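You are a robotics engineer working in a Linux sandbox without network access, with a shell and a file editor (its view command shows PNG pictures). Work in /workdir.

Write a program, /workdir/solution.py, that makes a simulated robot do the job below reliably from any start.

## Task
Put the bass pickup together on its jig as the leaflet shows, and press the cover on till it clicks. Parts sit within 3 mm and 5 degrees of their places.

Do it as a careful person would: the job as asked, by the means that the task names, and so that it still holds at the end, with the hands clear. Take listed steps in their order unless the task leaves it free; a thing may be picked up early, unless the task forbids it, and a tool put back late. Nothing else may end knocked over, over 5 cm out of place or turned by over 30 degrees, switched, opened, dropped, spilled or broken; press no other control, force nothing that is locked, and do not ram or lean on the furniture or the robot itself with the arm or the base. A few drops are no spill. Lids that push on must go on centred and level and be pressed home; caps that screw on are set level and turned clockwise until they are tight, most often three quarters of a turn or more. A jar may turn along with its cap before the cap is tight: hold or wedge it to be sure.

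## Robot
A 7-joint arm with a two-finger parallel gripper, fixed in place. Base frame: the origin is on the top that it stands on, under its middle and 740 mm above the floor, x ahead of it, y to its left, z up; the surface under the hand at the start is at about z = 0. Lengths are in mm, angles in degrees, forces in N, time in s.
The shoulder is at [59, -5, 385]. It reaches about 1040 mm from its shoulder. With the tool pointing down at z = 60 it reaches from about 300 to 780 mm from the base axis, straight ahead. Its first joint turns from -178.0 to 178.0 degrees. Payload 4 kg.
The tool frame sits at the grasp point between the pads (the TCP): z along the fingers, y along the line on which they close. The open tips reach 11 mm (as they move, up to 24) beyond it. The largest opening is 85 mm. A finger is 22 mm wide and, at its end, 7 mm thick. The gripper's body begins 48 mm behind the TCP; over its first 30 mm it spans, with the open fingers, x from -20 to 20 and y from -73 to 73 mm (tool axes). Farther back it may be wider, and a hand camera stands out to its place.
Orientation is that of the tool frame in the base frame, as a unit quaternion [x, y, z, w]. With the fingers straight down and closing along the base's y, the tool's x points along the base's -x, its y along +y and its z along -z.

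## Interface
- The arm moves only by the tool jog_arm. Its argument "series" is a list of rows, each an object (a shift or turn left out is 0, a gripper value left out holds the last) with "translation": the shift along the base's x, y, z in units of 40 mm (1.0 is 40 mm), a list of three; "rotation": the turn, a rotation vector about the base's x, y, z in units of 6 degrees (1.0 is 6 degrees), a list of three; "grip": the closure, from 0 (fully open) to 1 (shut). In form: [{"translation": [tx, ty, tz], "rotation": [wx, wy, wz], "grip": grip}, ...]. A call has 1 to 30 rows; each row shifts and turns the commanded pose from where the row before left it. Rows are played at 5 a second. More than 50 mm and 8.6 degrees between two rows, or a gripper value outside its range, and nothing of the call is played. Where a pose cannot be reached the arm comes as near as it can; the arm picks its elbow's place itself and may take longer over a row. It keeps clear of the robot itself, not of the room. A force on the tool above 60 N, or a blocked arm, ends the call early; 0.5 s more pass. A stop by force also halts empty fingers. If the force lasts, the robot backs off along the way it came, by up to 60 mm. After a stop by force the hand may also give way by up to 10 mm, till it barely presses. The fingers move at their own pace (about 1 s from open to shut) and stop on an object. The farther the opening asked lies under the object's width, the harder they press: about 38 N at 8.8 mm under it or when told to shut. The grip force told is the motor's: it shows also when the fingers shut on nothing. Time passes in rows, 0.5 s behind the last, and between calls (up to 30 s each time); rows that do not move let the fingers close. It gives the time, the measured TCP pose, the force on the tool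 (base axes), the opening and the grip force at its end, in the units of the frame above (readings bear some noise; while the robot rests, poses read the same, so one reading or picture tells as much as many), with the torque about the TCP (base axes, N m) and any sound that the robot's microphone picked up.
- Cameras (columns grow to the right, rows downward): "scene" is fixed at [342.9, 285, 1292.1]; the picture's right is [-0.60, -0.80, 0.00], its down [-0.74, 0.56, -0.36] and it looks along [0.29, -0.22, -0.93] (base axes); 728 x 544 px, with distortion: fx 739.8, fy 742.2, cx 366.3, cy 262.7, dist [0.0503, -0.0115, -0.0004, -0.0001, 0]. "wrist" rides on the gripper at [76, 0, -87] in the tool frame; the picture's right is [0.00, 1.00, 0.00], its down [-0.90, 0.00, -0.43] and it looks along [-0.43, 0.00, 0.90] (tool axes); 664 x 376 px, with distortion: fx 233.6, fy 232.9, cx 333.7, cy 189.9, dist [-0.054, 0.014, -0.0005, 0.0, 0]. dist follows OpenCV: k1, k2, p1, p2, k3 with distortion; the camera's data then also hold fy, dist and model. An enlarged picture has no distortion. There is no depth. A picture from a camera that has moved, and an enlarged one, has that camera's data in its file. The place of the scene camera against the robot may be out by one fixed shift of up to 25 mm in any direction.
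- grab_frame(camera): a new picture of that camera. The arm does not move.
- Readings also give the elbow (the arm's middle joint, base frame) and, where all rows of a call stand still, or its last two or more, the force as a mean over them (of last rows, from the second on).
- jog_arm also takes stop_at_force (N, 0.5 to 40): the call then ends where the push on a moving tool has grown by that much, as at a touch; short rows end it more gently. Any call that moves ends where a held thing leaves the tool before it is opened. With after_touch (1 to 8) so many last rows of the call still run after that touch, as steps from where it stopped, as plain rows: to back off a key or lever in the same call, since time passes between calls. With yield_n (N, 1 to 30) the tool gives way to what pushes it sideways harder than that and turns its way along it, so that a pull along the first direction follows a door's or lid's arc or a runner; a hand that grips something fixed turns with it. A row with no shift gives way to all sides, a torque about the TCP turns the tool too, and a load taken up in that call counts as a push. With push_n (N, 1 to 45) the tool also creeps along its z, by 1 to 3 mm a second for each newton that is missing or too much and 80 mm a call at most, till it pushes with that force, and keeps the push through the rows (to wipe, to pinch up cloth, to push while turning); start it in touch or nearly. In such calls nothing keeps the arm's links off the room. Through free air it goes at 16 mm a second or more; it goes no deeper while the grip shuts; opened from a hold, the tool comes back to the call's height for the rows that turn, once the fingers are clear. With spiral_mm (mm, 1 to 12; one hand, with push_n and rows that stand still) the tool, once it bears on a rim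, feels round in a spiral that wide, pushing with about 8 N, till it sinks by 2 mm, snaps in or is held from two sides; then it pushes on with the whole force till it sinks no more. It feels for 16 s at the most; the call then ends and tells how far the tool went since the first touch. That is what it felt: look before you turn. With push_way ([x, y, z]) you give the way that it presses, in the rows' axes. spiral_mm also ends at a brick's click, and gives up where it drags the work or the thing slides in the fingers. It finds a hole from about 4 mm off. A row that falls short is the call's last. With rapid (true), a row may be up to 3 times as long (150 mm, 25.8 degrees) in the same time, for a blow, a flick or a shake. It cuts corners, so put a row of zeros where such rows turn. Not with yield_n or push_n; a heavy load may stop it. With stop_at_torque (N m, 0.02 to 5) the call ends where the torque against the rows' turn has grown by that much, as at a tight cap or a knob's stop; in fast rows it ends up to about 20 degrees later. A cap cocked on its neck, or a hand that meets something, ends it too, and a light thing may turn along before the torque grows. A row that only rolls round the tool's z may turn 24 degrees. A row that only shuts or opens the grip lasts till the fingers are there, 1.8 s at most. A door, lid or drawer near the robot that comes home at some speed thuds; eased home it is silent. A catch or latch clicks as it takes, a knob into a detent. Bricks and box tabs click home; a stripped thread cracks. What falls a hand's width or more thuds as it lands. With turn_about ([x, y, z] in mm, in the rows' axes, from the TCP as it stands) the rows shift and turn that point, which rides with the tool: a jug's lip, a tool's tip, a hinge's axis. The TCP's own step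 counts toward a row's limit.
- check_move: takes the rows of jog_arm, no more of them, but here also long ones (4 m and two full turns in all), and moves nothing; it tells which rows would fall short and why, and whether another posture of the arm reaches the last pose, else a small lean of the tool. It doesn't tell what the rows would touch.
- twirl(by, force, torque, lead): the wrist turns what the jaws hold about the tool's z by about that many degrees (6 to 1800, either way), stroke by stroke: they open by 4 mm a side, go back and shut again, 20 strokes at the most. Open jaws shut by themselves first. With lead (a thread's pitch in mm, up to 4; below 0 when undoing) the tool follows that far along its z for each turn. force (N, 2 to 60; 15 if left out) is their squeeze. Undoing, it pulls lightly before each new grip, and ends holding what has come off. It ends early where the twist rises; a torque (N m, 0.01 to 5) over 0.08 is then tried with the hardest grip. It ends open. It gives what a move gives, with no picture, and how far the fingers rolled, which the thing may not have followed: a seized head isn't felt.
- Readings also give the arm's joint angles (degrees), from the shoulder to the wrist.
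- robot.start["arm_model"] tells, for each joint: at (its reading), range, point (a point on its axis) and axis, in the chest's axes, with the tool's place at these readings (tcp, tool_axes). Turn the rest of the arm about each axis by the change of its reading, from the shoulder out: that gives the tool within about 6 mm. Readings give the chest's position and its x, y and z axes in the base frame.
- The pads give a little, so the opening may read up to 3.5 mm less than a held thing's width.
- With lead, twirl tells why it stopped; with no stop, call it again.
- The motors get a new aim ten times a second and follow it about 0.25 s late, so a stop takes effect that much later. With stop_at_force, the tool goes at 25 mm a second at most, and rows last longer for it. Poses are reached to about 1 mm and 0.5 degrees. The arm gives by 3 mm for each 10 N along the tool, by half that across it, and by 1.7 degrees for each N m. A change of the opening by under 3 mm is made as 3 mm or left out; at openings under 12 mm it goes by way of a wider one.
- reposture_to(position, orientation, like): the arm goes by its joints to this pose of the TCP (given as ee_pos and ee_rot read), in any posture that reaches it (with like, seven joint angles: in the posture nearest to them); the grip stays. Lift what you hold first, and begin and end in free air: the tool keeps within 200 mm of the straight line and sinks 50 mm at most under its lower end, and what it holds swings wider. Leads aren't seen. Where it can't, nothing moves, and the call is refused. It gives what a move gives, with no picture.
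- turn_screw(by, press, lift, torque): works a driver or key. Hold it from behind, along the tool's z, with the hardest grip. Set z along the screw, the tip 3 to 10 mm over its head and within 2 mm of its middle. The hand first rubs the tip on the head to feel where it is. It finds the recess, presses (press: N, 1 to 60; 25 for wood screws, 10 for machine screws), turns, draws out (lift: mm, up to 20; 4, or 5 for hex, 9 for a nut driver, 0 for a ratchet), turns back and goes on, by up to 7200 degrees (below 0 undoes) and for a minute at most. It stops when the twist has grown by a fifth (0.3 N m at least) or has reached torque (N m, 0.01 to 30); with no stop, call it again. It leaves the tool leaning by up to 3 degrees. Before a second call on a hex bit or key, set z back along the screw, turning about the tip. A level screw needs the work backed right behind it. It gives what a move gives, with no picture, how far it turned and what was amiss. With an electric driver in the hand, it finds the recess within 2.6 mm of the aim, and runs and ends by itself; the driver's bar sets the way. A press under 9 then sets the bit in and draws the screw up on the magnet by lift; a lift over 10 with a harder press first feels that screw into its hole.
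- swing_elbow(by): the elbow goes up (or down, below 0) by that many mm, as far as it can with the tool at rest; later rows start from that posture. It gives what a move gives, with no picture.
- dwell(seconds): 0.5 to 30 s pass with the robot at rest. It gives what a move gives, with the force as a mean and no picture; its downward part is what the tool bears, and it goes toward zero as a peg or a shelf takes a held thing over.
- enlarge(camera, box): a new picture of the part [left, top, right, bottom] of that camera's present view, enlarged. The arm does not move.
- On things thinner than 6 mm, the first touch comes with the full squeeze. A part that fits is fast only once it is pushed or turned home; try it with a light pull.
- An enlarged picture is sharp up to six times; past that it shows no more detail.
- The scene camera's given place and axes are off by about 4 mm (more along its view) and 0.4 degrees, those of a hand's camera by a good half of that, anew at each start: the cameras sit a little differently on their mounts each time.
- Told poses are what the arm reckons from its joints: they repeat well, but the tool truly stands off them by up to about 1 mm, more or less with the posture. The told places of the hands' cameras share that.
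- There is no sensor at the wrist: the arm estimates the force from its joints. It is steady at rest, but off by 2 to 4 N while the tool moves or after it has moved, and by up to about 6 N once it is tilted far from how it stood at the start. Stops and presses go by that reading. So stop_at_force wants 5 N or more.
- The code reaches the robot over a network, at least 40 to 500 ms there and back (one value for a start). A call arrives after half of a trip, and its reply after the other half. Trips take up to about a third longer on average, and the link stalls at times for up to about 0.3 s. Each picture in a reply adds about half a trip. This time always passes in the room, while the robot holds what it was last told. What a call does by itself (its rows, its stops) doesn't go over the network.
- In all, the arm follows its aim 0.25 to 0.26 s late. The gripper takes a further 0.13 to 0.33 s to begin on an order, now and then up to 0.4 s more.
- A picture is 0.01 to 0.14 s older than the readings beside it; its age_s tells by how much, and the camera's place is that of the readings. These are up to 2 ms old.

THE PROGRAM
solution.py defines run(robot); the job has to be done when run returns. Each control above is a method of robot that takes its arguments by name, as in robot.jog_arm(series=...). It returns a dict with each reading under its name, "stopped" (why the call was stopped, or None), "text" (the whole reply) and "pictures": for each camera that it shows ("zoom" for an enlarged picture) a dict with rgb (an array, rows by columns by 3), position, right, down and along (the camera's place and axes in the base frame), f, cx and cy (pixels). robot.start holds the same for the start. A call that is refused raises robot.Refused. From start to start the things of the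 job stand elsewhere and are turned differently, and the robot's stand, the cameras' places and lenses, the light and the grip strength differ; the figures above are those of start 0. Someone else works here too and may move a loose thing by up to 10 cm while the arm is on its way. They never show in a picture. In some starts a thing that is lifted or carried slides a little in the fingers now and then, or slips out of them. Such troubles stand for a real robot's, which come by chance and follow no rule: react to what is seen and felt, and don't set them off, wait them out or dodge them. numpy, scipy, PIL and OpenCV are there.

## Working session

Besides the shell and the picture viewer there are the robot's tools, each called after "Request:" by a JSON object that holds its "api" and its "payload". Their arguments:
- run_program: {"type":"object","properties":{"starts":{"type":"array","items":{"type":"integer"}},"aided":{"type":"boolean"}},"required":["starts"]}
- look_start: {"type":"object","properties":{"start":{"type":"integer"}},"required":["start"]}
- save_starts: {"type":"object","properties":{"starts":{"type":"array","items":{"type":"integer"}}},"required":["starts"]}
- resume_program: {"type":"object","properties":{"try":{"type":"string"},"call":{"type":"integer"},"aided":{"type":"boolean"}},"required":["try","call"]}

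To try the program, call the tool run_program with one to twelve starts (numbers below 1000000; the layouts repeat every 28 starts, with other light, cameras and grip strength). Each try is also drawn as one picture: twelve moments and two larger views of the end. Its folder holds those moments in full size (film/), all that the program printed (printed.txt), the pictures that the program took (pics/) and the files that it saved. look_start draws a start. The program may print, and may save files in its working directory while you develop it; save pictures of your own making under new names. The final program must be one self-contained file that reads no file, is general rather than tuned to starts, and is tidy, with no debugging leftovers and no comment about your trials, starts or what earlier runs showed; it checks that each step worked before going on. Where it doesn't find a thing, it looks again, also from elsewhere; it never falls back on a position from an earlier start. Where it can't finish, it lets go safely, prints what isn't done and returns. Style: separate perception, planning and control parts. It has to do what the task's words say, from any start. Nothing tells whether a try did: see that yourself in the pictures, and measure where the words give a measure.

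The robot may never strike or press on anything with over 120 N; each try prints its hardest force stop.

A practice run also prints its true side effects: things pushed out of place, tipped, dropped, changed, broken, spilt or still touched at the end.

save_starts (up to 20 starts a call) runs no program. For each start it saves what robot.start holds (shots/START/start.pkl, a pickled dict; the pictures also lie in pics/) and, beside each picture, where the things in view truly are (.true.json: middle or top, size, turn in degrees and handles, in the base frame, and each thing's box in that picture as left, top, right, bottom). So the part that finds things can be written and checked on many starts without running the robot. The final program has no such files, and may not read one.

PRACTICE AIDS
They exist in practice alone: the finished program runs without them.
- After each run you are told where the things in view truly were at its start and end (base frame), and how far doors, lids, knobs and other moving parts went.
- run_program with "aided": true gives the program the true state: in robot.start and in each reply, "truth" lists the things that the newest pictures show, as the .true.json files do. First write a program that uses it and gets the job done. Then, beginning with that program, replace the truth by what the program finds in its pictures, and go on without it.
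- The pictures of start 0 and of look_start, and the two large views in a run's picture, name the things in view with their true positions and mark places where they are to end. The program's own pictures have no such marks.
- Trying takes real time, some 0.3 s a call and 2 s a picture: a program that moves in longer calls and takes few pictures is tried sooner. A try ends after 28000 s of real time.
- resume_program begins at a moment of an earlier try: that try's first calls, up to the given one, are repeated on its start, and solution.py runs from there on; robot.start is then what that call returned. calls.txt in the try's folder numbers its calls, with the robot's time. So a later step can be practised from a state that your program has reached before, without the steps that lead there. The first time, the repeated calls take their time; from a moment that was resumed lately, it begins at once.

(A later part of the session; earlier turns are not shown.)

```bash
                s.calls.append((name,k,e.args)); s.log('REFUSED',name,e); raise
            s.calls.append((name,k,r)); s.clock=r.get('clock',s.clock)
            if r.get('truth'): s.truth=r['truth']
            t=r.get('text','')
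            if name not in('check_move','swing_elbow') and (r.get('stopped') or 'out of reach' in t or 'heard' in t): s.log('EVENT',name,str(r.get('stopped'))[:50],'|',r.get('ee_pos'),' ; '.join(l for l in t.split('\n') if l.startswith('heard') or 'out of reach' in l)[:100])
            return r
        return call
    def log(s,*a): print('%3d %4.0f'%(len(s.calls),s.clock),*a,file=s.f,flush=True)
    def save(s): pickle.dump((s.start,s.calls),open('rec.pkl','wb')); pickle.dump(s.fits,open('fits.pkl','wb')); pickle.dump(s.states,open('states.pkl','wb'))
def near(t,truth):
    c=[k for k in truth or [] if N.get(k['name']) is t.kind and t.shape is not LEAFLET]
    return min(c,key=lambda k:np.linalg.norm(t.middle-k['centre'])) if c else None
def desc(t,truth=None):
    o='%s %s y%.0f t%.1f m%.2f'%(t.shape.name,t.pose[:3,3].round(1),yaw_of(t.pose),tilt_of(t.pose),t.match); k=near(t,truth)
    if k: o+=' | e%s y%.0f t%d %s'%((t.middle-k['centre']).round(1),wrap(yaw_of(t.pose)-k['yaw'],180),k['tilt'],k['foot_top_z'])
    return o
def trace(rec,owner,name,fmt,pre=None):
    f=getattr(owner,name); f=getattr(f,'orig',f)
    def g(*a,**k):
        if pre: pre(*a,**k)
        r=f(*a,**k); m=fmt(r,*a,**k)
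        if m: rec.log(name,m)
        return r
    g.orig=f; setattr(owner,name,g)
def rel(p): return '%s r%s'%(p[:3,3].round(2),turn_vector(p[:3,:3]).round(1))
def pack(ts): return [(t.shape.name,t.pose.copy(),t.match) for t in ts]
def unpack(ts): return [Thing(SH[n],p.copy(),m) for n,p,m in ts]
def state(b): return dict(built=pack(b.built),fixtures=pack(b.fixtures),loose=pack(b.loose),ghosts=pack(b.ghosts),mat=b.mat,mount=b.eyes.mount)
def restore(b,s):
    for k in('built','fixtures','loose','ghosts'): setattr(b,k,unpack(s[k]))
    b.mat=s['mat']; b.eyes.mount=s['mount']
def instrument(rec):
    def snap(b,tag): rec.states[len(rec.calls)]=dict(state(b),tag=tag)
    short=lambda ts:' '.join('%s(%d,%d,%d t%d m%.2f)'%(t.shape.name[:4],*t.pose[:3,3],tilt_of(t.pose),t.match) for t in ts)
    trace(rec,Eyes,'calibrate',lambda r,e: 'match %.2f %s'%(r,rel(inverse(e.told_mount)@e.mount))+(np.save('mount.npy',e.mount) or ''))
    trace(rec,Bench,'survey',lambda r,b,*a,**k: 'mat %d '%len(b.mat)+short(b.things))
    trace(rec,Bench,'_find_parts',lambda *a:None,lambda b,*a: snap(b,('find',a[1],a[2],len(a[0]))))
    trace(rec,Bench,'look_again',lambda r,b,p,*a: 'GONE '+desc(p,rec.truth) if r is None else desc(r,rec.truth)+' mv %.1f'%distance(r.pose,p.pose))
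    trace(rec,Job,'choose',lambda r,j,s,*a: '%s grip %d end %s cost %.1f open %d polar %s'%(r.part.shape.name,GRIPS[r.part.shape].index(r.grip),r.end,r.cost,r.opening,polar(r.tool()).round()))
    trace(rec,Arm,'shut',lambda r,a: 'gap %.1f force %s'%(a.gap,a.reply['finger_force']))
    trace(rec,Arm,'feel',lambda r,a,g,*x,**k: '%.1f off %s F %s'%(r,(a.tool[:3,3]-g[:3,3]).round(1)[:2],a.reply['wrist_force']))
    trace(rec,Arm,'press',lambda r,a,*x,**k: '%s z %.1f F %s'%(a.heard_click,a.tool[2,3],a.reply['wrist_force']))
    trace(rec,Job,'park',lambda r,j: '%s'%polar(j.arm.tool).round())
    def ff(r,things,views,*a,**k):
        if len(views)<=3 and views[0].focal>240 and hasattr(views[0],'tool') and things[0].shape.name!='pads':
            rec.fits.append((len(rec.calls),[(t.shape.name,r[0]@t.pose) for t in things],r[1]))
    trace(rec,sol,'fit_motion',ff)
    trace(rec,Job,'install',lambda r,j,s: None,lambda j,s: (snap(j.bench,'install'),rec.log('=====',s.title)))
    work=lambda j:' '.join('%s%s'%(k['name'].split()[-1][:3],[int(v) for v in k['foot_top_z']]) for k in rec.truth or [] if np.hypot(*(j.bench.jig.pose[:2,3]-k['centre'][:2]))<45)
    trace(rec,Job,'inspect',lambda r,j,s: 'm%.2f %s'%(r.match,rel(inverse(j.seat(s))@r.pose)))
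    trace(rec,Job,'check',lambda r,j,s: '%s '%r+work(j))
    trace(rec,Bench,'search',lambda r,b,p: '%s -> '%p.round()+'; '.join(desc(t,rec.truth) for t in b.loose if np.linalg.norm(t.middle-p)<110 and t.kind is rec.step.shape))
    trace(rec,Job,'fetch',lambda *a:None,lambda j,s: setattr(rec,'step',s))
    def inhand(r,j,s):
        m=Thing(s.shape,j.arm.tool@j.held.pose); k=near(m,rec.truth); d=j.held.pose@inverse(rec.before.pose)
        o='m%.2f d%s r%s'%(j.held.match,(j.held.middle-rec.before.middle).round(1),turn_vector(d[:3,:3]).round(1))
        if k: o+=' | exy %s foot %.1f vs %s t%d'%(((m.middle-k['centre'])@j.arm.tool[:3,:3])[:2].round(1),m.bounds()[:,2].min(),k['foot_top_z'],k['tilt'])
        return o
    trace(rec,Job,'look_at_hold',inhand,lambda j,s: setattr(rec,'before',j.held))
class Enough(BaseException): pass
def inject(rec,drops):
    """Practice only: lets go of a part on its way. drops: step title -> list of (share of the way, extra shift)."""
    f=Job.set_in
    def g(j,step):
        todo=drops.get(step.title)
        if not todo: return f(j,step)
        d=todo.pop(0); a=j.arm
        goal=j.seat(step)@flat_pose(0,0,step.entry+8,j.grasp.end)@inverse(j.held.pose)
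        if np.isscalar(d):
            way=route(a.aim,goal,hand_load(a.gap)+j.held.solids,j.bench.solids()); n=max(int(len(way)*d),2)
            a.move(way[:n],20); step_=way[min(n,len(way)-1)][:3,3]-way[n-1][:3,3]; v=unit(step_)*14
        else:
            j.bench.go(pose(j.seat(step)[:3,:3]@np.array(d[:3],float))@goal@spin(d[3:] or (0,0,0)),j.held.solids); v=np.zeros(3)
        a.closure=max(0,1-(a.gap+14)/85.2); a.move([shifted(a.aim,v*3)],14); a.open_to(a.gap+5); a.closure=1.0; a.gap=0
        raise Trouble('DROPPED')
    Job.set_in=g
def main(robot,limit=99,resume=None,drops=None,until=None):
    rec=Rec(robot); instrument(rec); n=[0]
    if drops: inject(rec,{k:list(v) for k,v in drops.items()})
    def pr(*a):
        print(*a); rec.log('PRINT',*a); n[0]+=1
        if n[0]>limit: raise Enough()
    sol.print=pr
    if resume:
        s=pickle.load(open(f'/workdir/runs/{resume[0]}/states.pkl','rb'))[resume[1]]; np.save('mount.npy',s['mount'])
        def assemble(j):
            restore(j.bench,s); j.to_do=j.to_do[len(j.bench.built)-1:until]
            while j.to_do: j.install(j.to_do[0]); j.to_do.pop(0)
        Job.assemble=assemble
    try: sol.run(rec)
    except Enough: pass
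    except Exception: rec.log(traceback.format_exc()[-900:]); print('CRASH')
    rec.save()
E
python3 - <<'E'
s=open('rp.py').read()
s=s.replace("r=A(); r.start=st;","r=A(); r.start=st; r.grab_frame=lambda camera: st if 'pictures' in st and 'wrist' in st['pictures'] else calls[0][2];")
open('rp.py','w').write(s)
s=open('show.py').read()
s=s.replace("SH={s.name:s for s in(JIG,PLATE,BAR,COIL,POLE,COVER,REST,BLOCK)}\n","").replace("        if c==i and not a.endswith('r'): last[(len(th),th[0][0])]=th","        k=(len(th),th[0][0])\n        if c==int(b) and not a.endswith('r') and h>=best.get(k,0): last[k]=th; best[k]=h").replace("    i=int(a.rstrip('r'));","    i,_,b=a.rstrip('r').partition(':'); b=b or i; i=int(i); best={};")
open('show.py','w').write(s)
E
cat > t3.py <<'E'
from rp import *
V,T,calls=load('017_start2')
for ids in ((9,10,12,13,15,16),(18,19,21,22,24,25),(9,12,15)):
    views=[V[i] for i in ids]; t0=time.time()
    H=pole_hints(views,np.array([440,-150,0]),170,[],[0],True); print(time.time()-t0,[(h.middle.round(),round(h.match,2),round(yaw_of(h.pose))) for h in H])
    h=min(H,key=lambda h:np.linalg.norm(h.middle-(457,-129,4)))
    cl=[v for v in views if v.focal>240]
    if cl:
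        for vs in (cl[-1:],cl): 
            p=fit(h,vs,LYING_FLAT if len(vs)==1 else LYING_ANYHOW,4.0); print(desc(p,T))
        print(desc(plainest(p,cl),T))
E
python3 t3.py
```

```text
0.2943570613861084 [(array([ 547., -141.,    4.]), 0.74, 55), (array([ 456., -129.,    4.]), 0.7, 120), (array([ 585., -260.,    4.]), 0.61, 0), (array([ 419., -106.,    4.]), 0.6, 160), (array([ 322., -118.,    4.]), 0.59, 90), (array([ 592., -268.,    4.]), 0.58, 90), (array([326., -96.,   4.]), 0.58, 70), (array([ 541., -137.,    4.]), 0.57, 90), (array([ 328., -127.,    4.]), 0.57, 160), (array([ 473., -317.,    4.]), 0.57, 0)]
fallen pole piece [ 455.  -130.1   -0. ] y121 t0.0 m0.65 | e[-2.  -1.1 -0. ] y89 t90 [-1.0, 9.0]
fallen pole piece [ 455.4 -129.7    1.1] y122 t2.9 m0.61 | e[-1.5 -0.9  1. ] y90 t90 [-1.0, 9.0]
fallen pole piece [ 455.7 -130.     1.5] y122 t0.0 m0.66 | e[-1.3 -1.   1.5] y-90 t90 [-1.0, 9.0]
0.23693013191223145 [(array([ 545., -141.,    4.]), 0.76, 60), (array([ 457., -129.,    4.]), 0.68, 120), (array([ 598., -261.,    4.]), 0.61, 0), (array([331., -96.,   4.]), 0.58, 85)]
fallen pole piece [ 456.4 -129.5   -0.1] y123 t0.0 m0.77 | e[-0.6 -0.5 -0.1] y-89 t90 [-1.0, 9.0]
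fallen pole piece [ 455.7 -128.6    0.3] y125 t5.9 m0.77 | e[-1.   0.   0.3] y-87 t90 [-1.0, 9.0]
fallen pole piece [ 455.7 -128.6    0.3] y125 t6.0 m0.76 | e[-1.   0.   0.3] y-87 t90 [-1.0, 9.0]
0.20233869552612305 [(array([ 457., -129.,    4.]), 0.78, 120), (array([ 547., -141.,    4.]), 0.74, 55), (array([ 421., -106.,    4.]), 0.61, 160), (array([ 585., -260.,    4.]), 0.61, 0), (array([ 322., -118.,    4.]), 0.59, 90), (array([ 592., -268.,    4.]), 0.58, 90), (array([326., -96.,   4.]), 0.58, 70), (array([ 541., -137.,    4.]), 0.57, 90), (array([ 328., -127.,    4.]), 0.57, 160)]
```

```bash
cd /workdir && ls dev dev/src runs && wc -l dev/src/*.py && cat dev/sol_wrap.py && cat dev/wrap.py
```

```text
dev:
__pycache__
build.py
col.py
ed.py
fing.py
geo.pkl
geo.py
jigcal.py
lib0.py
mont.py
padfit.py
rect.py
rp.py
show.py
sol.py
sol_wrap.py
src
src_v1
t1.py
t2.py
t3.py
t_det.py
wrap.py

dev/src:
00_head.py
10_geometry.py
20_models.py
30_vision.py
35_detect.py
40_eyes.py
50_planning.py
60_control.py
70_bench.py
80_job.py

runs:
002_start5
003_start5
004_start5
005_start0
005_start1
005_start11
005_start13
005_start3
005_start4
005_start6
005_start7
005_start8
005_start9
006_start13
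006_start4
007_start0
007_start10
007_start11
007_start2
007_start3
007_start7
008_start5
009_start5
010_start0
010_start1
010_start6
011_start0
012_start0
013_start0
014_start0
015_start2
015_start6
016_start2
017_start2
   13 dev/src/00_head.py
   91 dev/src/10_geometry.py
  303 dev/src/20_models.py
  219 dev/src/30_vision.py
  264 dev/src/35_detect.py
   61 dev/src/40_eyes.py
  269 dev/src/50_planning.py
  113 dev/src/60_control.py
  199 dev/src/70_bench.py
  251 dev/src/80_job.py
 1783 total
import sys; sys.path.insert(0,'/workdir/dev')
import wrap
def run(robot): wrap.main(robot)
"""Development wrapper: records all calls, logs fits and errors against the truth."""
import sys,pickle,time,traceback,os,glob
sys.path.insert(0,'/workdir/dev')
import numpy as np, sol
from sol import *
np.set_printoptions(suppress=True,precision=2,linewidth=220)
N={'pickup base plate':PLATE,'ferrite bar':BAR,'pole piece':POLE,'wound coil':COIL,'pickup cover':COVER,'drilled block':BLOCK,'parts rest':REST,'leaflet':LEAFLET}
SH={s.name:s for s in(JIG,PLATE,BAR,COIL,POLE,COVER,REST,BLOCK,LEAFLET,BAR_ON_EDGE,LYING_POLE)}
class Rec:
    def __init__(s,robot):
        s.r=robot; s.start=robot.start; s.Refused=robot.Refused; s.calls=[]; s.truth=robot.start.get('truth'); s.f=open('log.txt','w'); s.clock=0; s.fits=[]; s.states={}; s.drop=None
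    def __getattr__(s,name):
        def call(**k):
            try: r=getattr(s.r,name)(**k)
            except s.Refused as e:
                s.calls.append((name,k,e.args)); s.log('REFUSED',name,e); raise
            s.calls.append((name,k,r)); s.clock=r.get('clock',s.clock)
            if r.get('truth'): s.truth=r['truth']
            t=r.get('text','')
            if name not in('check_move','swing_elbow') and (r.get('stopped') or 'out of reach' in t or 'heard' in t): s.log('EVENT',name,str(r.get('stopped'))[:50],'|',r.get('ee_pos'),' ; '.join(l for l in t.split('\n') if l.startswith('heard') or 'out of reach' in l)[:100])
            return r
        return call
    def log(s,*a): print('%3d %4.0f'%(len(s.calls),s.clock),*a,file=s.f,flush=True)
    def save(s): pickle.dump((s.start,s.calls),open('rec.pkl','wb')); pickle.dump(s.fits,open('fits.pkl','wb')); pickle.dump(s.states,open('states.pkl','wb'))
def near(t,truth):
    c=[k for k in truth or [] if N.get(k['name']) is t.kind and t.shape is not LEAFLET]
    return min(c,key=lambda k:np.linalg.norm(t.middle-k['centre'])) if c else None
def desc(t,truth=None):
    o='%s %s y%.0f t%.1f m%.2f'%(t.shape.name,t.pose[:3,3].round(1),yaw_of(t.pose),tilt_of(t.pose),t.match); k=near(t,truth)
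    if k: o+=' | e%s y%.0f t%d %s'%((t.middle-k['centre']).round(1),wrap(yaw_of(t.pose)-k['yaw'],180),k['tilt'],k['foot_top_z'])
    return o
def trace(rec,owner,name,fmt,pre=None):
    f=getattr(owner,name); f=getattr(f,'orig',f)
    def g(*a,**k):
        if pre: pre(*a,**k)
        r=f(*a,**k); m=fmt(r,*a,**k)
        if m: rec.log(name,m)
        return r
    g.orig=f; setattr(owner,name,g)
def rel(p): return '%s r%s'%(p[:3,3].round(2),turn_vector(p[:3,:3]).round(1))
def pack(ts): return [(t.shape.name,t.pose.copy(),t.match) for t in ts]
def unpack(ts): return [Thing(SH[n],p.copy(),m) for n,p,m in ts]
def state(b): return dict(built=pack(b.built),fixtures=pack(b.fixtures),loose=pack(b.loose),ghosts=pack(b.ghosts),mat=b.mat,mount=b.eyes.mount)
def restore(b,s):
    for k in('built','fixtures','loose','ghosts'): setattr(b,k,unpack(s[k]))
    b.mat=s['mat']; b.eyes.mount=s['mount']
def instrument(rec):
    def snap(b,tag): rec.states[len(rec.calls)]=dict(state(b),tag=tag)
    short=lambda ts:' '.join('%s(%d,%d,%d t%d m%.2f)'%(t.shape.name[:4],*t.pose[:3,3],tilt_of(t.pose),t.match) for t in ts)
    trace(rec,Eyes,'calibrate',lambda r,e: 'match %.2f %s'%(r,rel(inverse(e.told_mount)@e.mount))+(np.save('mount.npy',e.mount) or ''))
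    trace(rec,Bench,'survey',lambda r,b,*a,**k: 'mat %d '%len(b.mat)+short(b.things))
    trace(rec,Bench,'_find_parts',lambda *a:None,lambda b,*a: snap(b,('find',a[1],a[2],len(a[0]))))
    trace(rec,Bench,'look_again',lambda r,b,p,*a: 'GONE '+desc(p,rec.truth) if r is None else desc(r,rec.truth)+' mv %.1f'%distance(r.pose,p.pose))
    trace(rec,Job,'choose',lambda r,j,s,*a: '%s grip %d end %s cost %.1f open %d polar %s'%(r.part.shape.name,GRIPS[r.part.shape].index(r.grip),r.end,r.cost,r.opening,polar(r.tool()).round()))
    trace(rec,Arm,'shut',lambda r,a: 'gap %.1f force %s'%(a.gap,a.reply['finger_force']))
    trace(rec,Arm,'feel',lambda r,a,g,*x,**k: '%.1f off %s F %s'%(r,(a.tool[:3,3]-g[:3,3]).round(1)[:2],a.reply['wrist_force']))
    trace(rec,Arm,'press',lambda r,a,*x,**k: '%s z %.1f F %s'%(a.heard_click,a.tool[2,3],a.reply['wrist_force']))
    trace(rec,Job,'park',lambda r,j: '%s'%polar(j.arm.tool).round())
    def ff(r,things,views,*a,**k):
        if len(views)<=3 and views[0].focal>240 and hasattr(views[0],'tool') and things[0].shape.name!='pads':
            rec.fits.append((len(rec.calls),[(t.shape.name,r[0]@t.pose) for t in things],r[1]))
    trace(rec,sol,'fit_motion',ff)
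    trace(rec,Job,'install',lambda r,j,s: None,lambda j,s: (snap(j.bench,'install'),rec.log('=====',s.title)))
    work=lambda j:' '.join('%s%s'%(k['name'].split()[-1][:3],[int(v) for v in k['foot_top_z']]) for k in rec.truth or [] if np.hypot(*(j.bench.jig.pose[:2,3]-k['centre'][:2]))<45)
    trace(rec,Job,'inspect',lambda r,j,s: 'm%.2f %s'%(r.match,rel(inverse(j.seat(s))@r.pose)))
    trace(rec,Job,'check',lambda r,j,s: '%s '%r+work(j))
    trace(rec,Bench,'search',lambda r,b,p: '%s -> '%p.round()+'; '.join(desc(t,rec.truth) for t in b.loose if np.linalg.norm(t.middle-p)<110 and t.kind is rec.step.shape))
    trace(rec,Job,'fetch',lambda *a:None,lambda j,s: setattr(rec,'step',s))
    def inhand(r,j,s):
        m=Thing(s.shape,j.arm.tool@j.held.pose); k=near(m,rec.truth); d=j.held.pose@inverse(rec.before.pose)
        o='m%.2f d%s r%s'%(j.held.match,(j.held.middle-rec.before.middle).round(1),turn_vector(d[:3,:3]).round(1))
        if k: o+=' | exy %s foot %.1f vs %s t%d'%(((m.middle-k['centre'])@j.arm.tool[:3,:3])[:2].round(1),m.bounds()[:,2].min(),k['foot_top_z'],k['tilt'])
        return o
    trace(rec,Job,'look_at_hold',inhand,lambda j,s: setattr(rec,'before',j.held))
class Enough(BaseException): pass
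def inject(rec,drops):
    """Practice only: lets go of a part on its way. drops: step title -> list of (share of the way, extra shift)."""
    f=Job.set_in
    def g(j,step):
        todo=drops.get(step.title)
        if not todo: return f(j,step)
        d=todo.pop(0); a=j.arm
        goal=j.seat(step)@flat_pose(0,0,step.entry+8,j.grasp.end)@inverse(j.held.pose)
        if np.isscalar(d):
            way=route(a.aim,goal,hand_load(a.gap)+j.held.solids,j.bench.solids()); n=max(int(len(way)*d),2)
            a.move(way[:n],20); step_=way[min(n,len(way)-1)][:3,3]-way[n-1][:3,3]; v=unit(step_)*14
        else:
            j.bench.go(pose(j.seat(step)[:3,:3]@np.array(d[:3],float))@goal@spin(d[3:] or (0,0,0)),j.held.solids); v=np.zeros(3)
        a.closure=max(0,1-(a.gap+14)/85.2); a.move([shifted(a.aim,v*3)],14); a.open_to(a.gap+5); a.closure=1.0; a.gap=0
        raise Trouble('DROPPED')
    Job.set_in=g
def main(robot,limit=99,resume=None,drops=None,until=None):
    rec=Rec(robot); instrument(rec); n=[0]
    if drops: inject(rec,{k:list(v) for k,v in drops.items()})
    def pr(*a):
        print(*a); rec.log('PRINT',*a); n[0]+=1
        if n[0]>limit: raise Enough()
    sol.print=pr
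    if resume:
        s=pickle.load(open(f'/workdir/runs/{resume[0]}/states.pkl','rb'))[resume[1]]; np.save('mount.npy',s['mount'])
        def assemble(j):
            restore(j.bench,s); j.to_do=j.to_do[len(j.bench.built)-1:until]
            while j.to_do: j.install(j.to_do[0]); j.to_do.pop(0)
        Job.assemble=assemble
    try: sol.run(rec)
    except Enough: pass
    except Exception: rec.log(traceback.format_exc()[-900:]); print('CRASH')
    rec.save()
```

```bash
cd /workdir && cat dev/src/00_head.py dev/src/10_geometry.py dev/src/20_models.py
```

```text
"""Puts a bass pickup together on its jig: plate, two bars, coil, four pole pieces, cover.

The file has these parts: geometry, models of the parts and the hand, perception (finds and
measures things in pictures), planning (grasps and paths), control (moves the arm) and the job.
"""

import contextlib
import itertools
from dataclasses import dataclass

import cv2
import numpy as np
from scipy.spatial.transform import Rotation


# ======================================================================================
# Geometry: poses are 4 x 4 matrices, lengths are mm, angles are degrees
# ======================================================================================

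EX, EY, EZ = np.eye(3)


def turn(vector):
    """Rotation matrix of a rotation vector."""
    return cv2.Rodrigues(np.radians(np.asarray(vector, float)))[0]


def turn_vector(matrix):
    return Rotation.from_matrix(matrix).as_rotvec(degrees=True)


def pose(position=(0, 0, 0), rotation=None):
    result = np.eye(4)
    result[:3, 3] = position
    if rotation is not None:
        result[:3, :3] = rotation
    return result


def flat_pose(x, y, z=0.0, yaw=0.0):
    return pose((x, y, z), turn((0, 0, yaw)))


def spin(vector):
    return pose(rotation=turn(vector))


def shifted(frame, offset):
    """The pose moved along the base axes."""
    return pose(offset) @ frame


def inverse(frame):
    return pose(-frame[:3, :3].T @ frame[:3, 3], frame[:3, :3].T)


def apply(frame, points):
    return np.asarray(points, float) @ frame[:3, :3].T + frame[:3, 3]


def unit(vectors):
    return vectors / np.maximum(np.linalg.norm(vectors, axis=-1, keepdims=True), 1e-9)


def dot(a, b):
    return np.einsum("...i,...i->...", a, b)


def wrap(angle, period=360.0):
    return (angle + period / 2) % period - period / 2


def heading(vector):
    return float(np.degrees(np.arctan2(vector[1], vector[0])))


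def yaw_of(frame):
    return heading(frame[:3, 0])


def tilt_of(frame):
    return float(np.degrees(np.arccos(np.clip(frame[2, 2], -1, 1))))


def distance(a, b):
    return float(np.linalg.norm(a[:3, 3] - b[:3, 3]))


def angle_between(a, b):
    return float(np.linalg.norm(turn_vector(a[:3, :3] @ b[:3, :3].T)))


def levelled(frame, z=None):
    x, y, height = frame[:3, 3]
    return flat_pose(x, y, height if z is None else z, yaw_of(frame))


def box(x, y, z):
    """A box from its three spans; a single number stands for a span around zero."""
    return np.array([(-s, s) if np.isscalar(s) else sorted(s) for s in (x, y, z)], float).T


def corners(block):
    return np.array(list(itertools.product(*block.T)))


# ======================================================================================
# Models: a part's origin is the middle of its underside and its x runs along its length
# ======================================================================================

JIG_TOP = 20.0
PIN_TOP = 8.0
PLATE_THICKNESS = 2.0
KEEPER_TOP, KEEPER_WIDTH = 6.0, 12.6
POST_TOP = 17.0
POCKET_OFFSET = 11.9
BAR_WIDTH, BAR_HEIGHT = 10.0, 8.0
COIL_WIDTH, COIL_HEIGHT = 32.0, 13.6
POLE_RADIUS, POLE_LENGTH = 4.0, 26.0
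POLE_PLACES = (-28.5, -9.5, 9.5, 28.5)
COVER_WIDTH, COVER_HEIGHT = 43.0, 24.5
REST_TOP, RAIL_TOP = 8.0, 14.0
LEAFLET_SLOPE = 63.0


class Shape:
    """The edges of a thing, to look for in pictures, and the boxes that it fills.

    An edge point has a tangent, the normals of the two faces that meet there and the radius
    by which it is rounded. It shows where it is the outline, and a crease shows from all sides.
    """

    def __init__(self, name, size):
        self.name, self.size = name, np.array(size, float)
        self.blocks = []
        self.point, self.tangent, self.face_a, self.face_b = np.zeros((4, 0, 3))
        self.radius, self.crease, self.owner = np.zeros((3, 0))

    def add_block(self, x, y, z):
        self.blocks.append(box(x, y, z))

    def add_edge(self, points, tangent, face_a, face_b, radius=0.0, crease=False):
        """Adds points of an edge of the block that was added last."""
        values = dict(point=points - radius * (face_a + face_b), tangent=tangent, face_a=face_a,
                      face_b=face_b, radius=radius, crease=crease, owner=len(self.blocks) - 1)
        for name, value in values.items():
            old = getattr(self, name)
            new = np.broadcast_to(value, (len(points),) + old.shape[1:])
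            setattr(self, name, np.concatenate([old, new]))

    def add_rim(self, outline, z, face=1, radius=0.0, crease=False):
        points, normals = outline
        self.add_edge(points + z * EZ, np.cross(EZ, normals), face * EZ, normals, radius, crease)

    def add_slab(self, length, width, height, corner=0.0, radius=0.0, spacing=3.0):
        self.add_block(length / 2, width / 2, (0, height))
        outline = rectangle(length / 2, width / 2, corner, spacing)
        self.add_rim(outline, height, 1, radius)
        self.add_rim(outline, 0.0, -1, radius)

    def contour(self, eye):
        """The edge points as they are seen from a place, and which of them show."""
        sight = eye - self.point
        sees_a, sees_b = dot(self.face_a, sight) > 0, dot(self.face_b, sight) > 0
        outward = unit(np.cross(self.tangent, sight))
        outward *= np.sign(dot(outward, self.face_a + self.face_b))[:, None]
        points = self.point + self.radius[:, None] * outward
        shows = (sees_a != sees_b) | (sees_a & sees_b & (self.crease > 0))
        for index, block in enumerate(self.blocks):
            shows &= (self.owner == index) | ~crosses(block, points, eye)
        return points, shows


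def crosses(block, points, eye):
    """Whether the lines from the points to the eye pass through the block."""
    way = eye - points
    span = (block[:, None] - points) / np.where(np.abs(way) < 1e-9, 1e-9, way)
    enter, leave = span.min(0).max(1), span.max(0).min(1)
    return np.maximum(enter, 0.002) < np.minimum(leave, 1.0)


def rectangle(half_x, half_y, corner, spacing):
    """Points and outward normals round a rectangle with rounded corners."""
    points, normals = [], []
    for side in range(4):
        out, along = (half_x, half_y) if side % 2 == 0 else (half_y, half_x)
        reach = along - max(corner, 1.2)
        steps = np.linspace(-reach, reach, max(6, int(2 * reach / spacing)))
        arc = np.radians(np.linspace(0, 90, int(corner / 2) + 2)[1:-1])
        fan = np.c_[np.cos(arc), np.sin(arc), 0 * arc]
        quarter = turn((0, 0, 90 * side)).T
        points += [(out * EX + np.outer(steps, EY)) @ quarter,
                   (fan * corner + (out - corner, along - corner, 0)) @ quarter]
        normals += [np.tile(EX, (len(steps), 1)) @ quarter, fan @ quarter]
    return np.vstack(points), np.vstack(normals)


def circle(x, radius, count, hole=True):
    arc = np.arange(count) * 2 * np.pi / count
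    fan = np.c_[np.cos(arc), np.sin(arc), 0 * arc]
    return fan * radius + x * EX, -fan if hole else fan


def part_of(outline, keep):
    points, normals = outline
    chosen = keep(points)
    return points[chosen], normals[chosen]


def jig_shape():
    shape = Shape("jig", (170, 80, JIG_TOP))
    shape.add_slab(170.3, 80.4, JIG_TOP, corner=1.9, radius=2.1, spacing=4.0)
    shape.add_block(107, 12.1, (0, 3.4))
    tabs = part_of(rectangle(107, 12.1, 0, 3.0), lambda p: np.abs(p[:, 0]) > 88)
    shape.add_rim(tabs, 3.4, crease=True)
    for end in (-1, 1):
        shape.add_block((end * 90, end * 101), 5.5, (0, 8))
        shape.add_block((end * 54, end * 58), 2, (JIG_TOP, JIG_TOP + PIN_TOP))
    return shape


def plate_shape():
    shape = Shape("base plate", (126, 38, KEEPER_TOP))
    shape.add_block(63, 19, (0, PLATE_THICKNESS))
    ends = part_of(rectangle(63.1, 19, 5.3, 2.5), lambda p: np.abs(p[:, 0]) > 38)
    shape.add_rim(ends, PLATE_THICKNESS, crease=True)
    for end in (-1, 1):
        shape.add_rim(circle(end * 56, 2.2, 12), PLATE_THICKNESS, crease=True)
    shape.add_block(36, KEEPER_WIDTH / 2, (PLATE_THICKNESS, KEEPER_TOP))
    shape.add_rim(rectangle(36.05, KEEPER_WIDTH / 2, 0, 3.0), KEEPER_TOP, crease=True)
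    for side in (-1, 1):
        shape.add_block(36, (side * 17.5, side * 19), (PLATE_THICKNESS, 5))
        rail = np.outer(np.linspace(-33, 33, 16), EX) + (0, side * 19, 5)
        shape.add_edge(rail, EX, EZ, side * EY, crease=True)
        shape.add_block((side * 39, side * 42), 1.5, (PLATE_THICKNESS, POST_TOP))
    return shape


def bar_shape(name, width, height):
    shape = Shape(name, (56, width, height))
    shape.add_slab(56, width - 0.1, height, radius=0.4, spacing=2.0)
    for end, side in itertools.product((-1, 1), repeat=2):
        upright = np.outer(np.linspace(1.5, height - 1.5, 4), EZ) + (end * 28, side * (width / 2 - 0.05), 0)
        shape.add_edge(upright, EZ, end * EX, side * EY, 0.4)
    for end, face in itertools.product((-1, 1), repeat=2):
        across = np.outer(np.linspace(-0.38, 0.38, 8), width * EY) + (end * 28, 0, (1 + face) * height / 2)
        shape.add_edge(across, EY, end * EX, face * EZ, 0.4, crease=True)
    return shape


def coil_shape():
    shape = Shape("coil", (91, COIL_WIDTH, COIL_HEIGHT))
    shape.add_slab(91.3, COIL_WIDTH - 0.1, COIL_HEIGHT, corner=8.9)
    for x in POLE_PLACES:
        shape.add_rim(circle(x, 4.12, 14), COIL_HEIGHT - 0.4, crease=True)
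    for end in (-1, 1):
        shape.add_rim(circle(end * 40.6, 1.75, 8), COIL_HEIGHT - 0.4, crease=True)
    return shape


def pole_shape():
    shape = Shape("pole piece", (8, 8, POLE_LENGTH))
    shape.add_block(POLE_RADIUS, POLE_RADIUS, (0, POLE_LENGTH))
    shape.add_rim(circle(0, 3.2, 24, hole=False), POLE_LENGTH, crease=True)
    shape.add_rim(circle(0, POLE_RADIUS, 24, hole=False), 0.9, -1)
    for quarter in range(4):
        face_a, face_b, _ = turn((0, 0, 90 * quarter + 37)).T
        line = np.outer(np.linspace(3, 23, 12), EZ) + POLE_RADIUS * (face_a + face_b)
        shape.add_edge(line, EZ, face_a, face_b, POLE_RADIUS)
    return shape


def lying_pole_shape():
    """The bright part of a pole piece on its side; its flanks mirror what it lies on."""
    shape = Shape("fallen pole piece", (POLE_LENGTH, 8, 8))
    shape.add_block(POLE_LENGTH / 2, POLE_RADIUS, (0, 2 * POLE_RADIUS))
    arc = np.radians(np.linspace(20, 160, 12))
    fan, axis = np.c_[0 * arc, np.cos(arc), np.sin(arc)], POLE_RADIUS * EZ
    for end in (-1, 1):
        shape.add_edge(axis + 3.8 * fan + end * 12.5 * EX, np.cross(EX, fan), end * EX, fan, crease=True)
    for quarter in range(4):
        _, face_a, face_b = turn((90 * quarter + 37, 0, 0)).T
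        line = np.outer(np.linspace(-10, 10, 12), EX) + axis + 3.4 * (face_a + face_b)
        shape.add_edge(line, EX, face_a, face_b, 3.4)
    return shape


def cover_shape():
    shape = Shape("cover", (97, COVER_WIDTH, COVER_HEIGHT))
    shape.add_slab(97.1, COVER_WIDTH + 0.2, COVER_HEIGHT, corner=4.3, radius=1.3)
    for x in POLE_PLACES:
        shape.add_rim(circle(x, 4.5, 14), COVER_HEIGHT)
        shape.add_rim(circle(x, 4.5, 14), COVER_HEIGHT - 2.1, -1)
    return shape


def rest_shape():
    shape = Shape("parts rest", (140, 150, REST_TOP))
    shape.add_slab(140.3, 150.5, REST_TOP - 0.3, radius=0.8, spacing=6.0)
    for side in (-1, 1):
        shape.add_block((side * 12, side * 18), (-65, -5), (REST_TOP, RAIL_TOP))
        shape.add_block((side * 24, side * 32), (22, 58), (REST_TOP, 16))
    return shape


def drilled_block_shape():
    shape = Shape("drilled block", (120, 40, 14))
    shape.add_slab(121, 40.5, 13.3, radius=0.8, spacing=4.0)
    for x in (-42, -14, 14, 42):
        shape.add_rim(circle(x, 4.3, 10), 13.3, crease=True)
    return shape


def leaflet_shape():
    """The printed sheet: x along its lower edge, y up the sheet, z out of it."""
    shape = Shape("leaflet", (420, 297, 0))
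    shape.add_block(210, (0, 297), (-170, 0))
    points, normals = rectangle(210, 148.5, 0, 8.0)
    sides = part_of((points + 148.5 * EY, normals), lambda p: p[:, 1] < 150)
    shape.add_rim(sides, 0.0, crease=True)
    return shape


JIG, REST, BLOCK, LEAFLET = jig_shape(), rest_shape(), drilled_block_shape(), leaflet_shape()
PLATE, COIL, POLE, COVER = plate_shape(), coil_shape(), pole_shape(), cover_shape()
BAR = bar_shape("ferrite bar", BAR_WIDTH, BAR_HEIGHT)
BAR_ON_EDGE = bar_shape("ferrite bar on its edge", BAR_HEIGHT, BAR_WIDTH)
LYING_POLE = lying_pole_shape()
FALLEN = {BAR_ON_EDGE: BAR, LYING_POLE: POLE}


@dataclass(eq=False)
class Thing:
    shape: Shape
    pose: np.ndarray
    match: float = 0.0

    @property
    def kind(self):
        return FALLEN.get(self.shape, self.shape)

    @property
    def middle(self):
        return apply(self.pose, self.shape.size[2] / 2 * EZ)

    @property
    def solids(self):
        return [(self.pose, block) for block in self.shape.blocks]

    def bounds(self, margin=0.0):
        length, width, height = self.shape.size
        return apply(self.pose, corners(box(length / 2 + margin, width / 2 + margin, (0, height))))


def solids_of(things):
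    return [solid for thing in things for solid in thing.solids]


FULL_OPENING = 85.2
PAD_HALF_WIDTH, PAD_THICKNESS, PAD_LENGTH = 11.0, 6.6, 37.6


def tip_reach(gap):
    """How far the fingertips stand beyond the TCP; the fingers swing on a link."""
    return float(np.sqrt(57.5 ** 2 - (gap / 2 - 5.5) ** 2) - 33.0)


def pad_blocks(gap):
    tip = tip_reach(gap)
    return [box(PAD_HALF_WIDTH, (side * gap / 2, side * (gap / 2 + PAD_THICKNESS)),
                (tip - PAD_LENGTH, tip)) for side in (-1, 1)]


def pad_corners(gap):
    return np.vstack([corners(block) for block in pad_blocks(gap)])


def pads_shape(gap):
    """The edges of the open pads that the hand's camera sees: rubber on a light grey body."""
    shape, tip, near = Shape("pads", (0, 0, 0)), tip_reach(gap), PAD_HALF_WIDTH
    lengthwise = np.outer(np.linspace(tip - 34, tip - 7, 16), EZ)
    for side in (-1, 1):
        rubber, body = side * (gap / 2 + 0.05) * EY, side * (gap / 2 + 1.57) * EY
        across = body + np.outer(np.linspace(0.8, 4.2, 8), side * EY)
        shape.add_edge(lengthwise + body + near * EX, EZ, EX, -EZ, crease=True)
        shape.add_edge(lengthwise + body + (near, side * 5.07, 0), EZ, EX, -EZ, crease=True)
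        shape.add_edge(lengthwise + rubber - near * EX, EZ, EX, -EZ, crease=True)
        shape.add_edge(np.outer(np.linspace(-5, 5, 10), EX) + rubber + tip * EZ, EX, EX, -EZ, crease=True)
        shape.add_edge(across + (near, 0, tip), EY, EX, EZ, radius=5.0)
        shape.add_edge(across + (near, 0, tip - PAD_LENGTH), EY, EX, -EZ, crease=True)
    return shape


def finger_blocks(gap):
    """The pads, their backs, the links and the palm, in the tool frame."""
    tip, inner = tip_reach(gap), gap / 2
    blocks = pad_blocks(gap) + [box(20, 73, (-85, tip - 62))]
    for side in (-1, 1):
        blocks.append(box(9, (side * (inner + 6), side * (inner + 13)), (tip - 40, tip - 9)))
        blocks.append(box(19, (side * inner, side * (inner + 40)), (tip - 62, tip - 37)))
    return blocks


def hand_blocks(gap):
    """The fingers, the gripper's body, the camera and the wrist, in the tool frame."""
    return finger_blocks(gap) + [box(42, 66, (-150, -75)), box((30, 104), 28, (-130, -64)),
                                 box(50, 50, (-360, -150)), box(92, 50, (-235, -145))]
```

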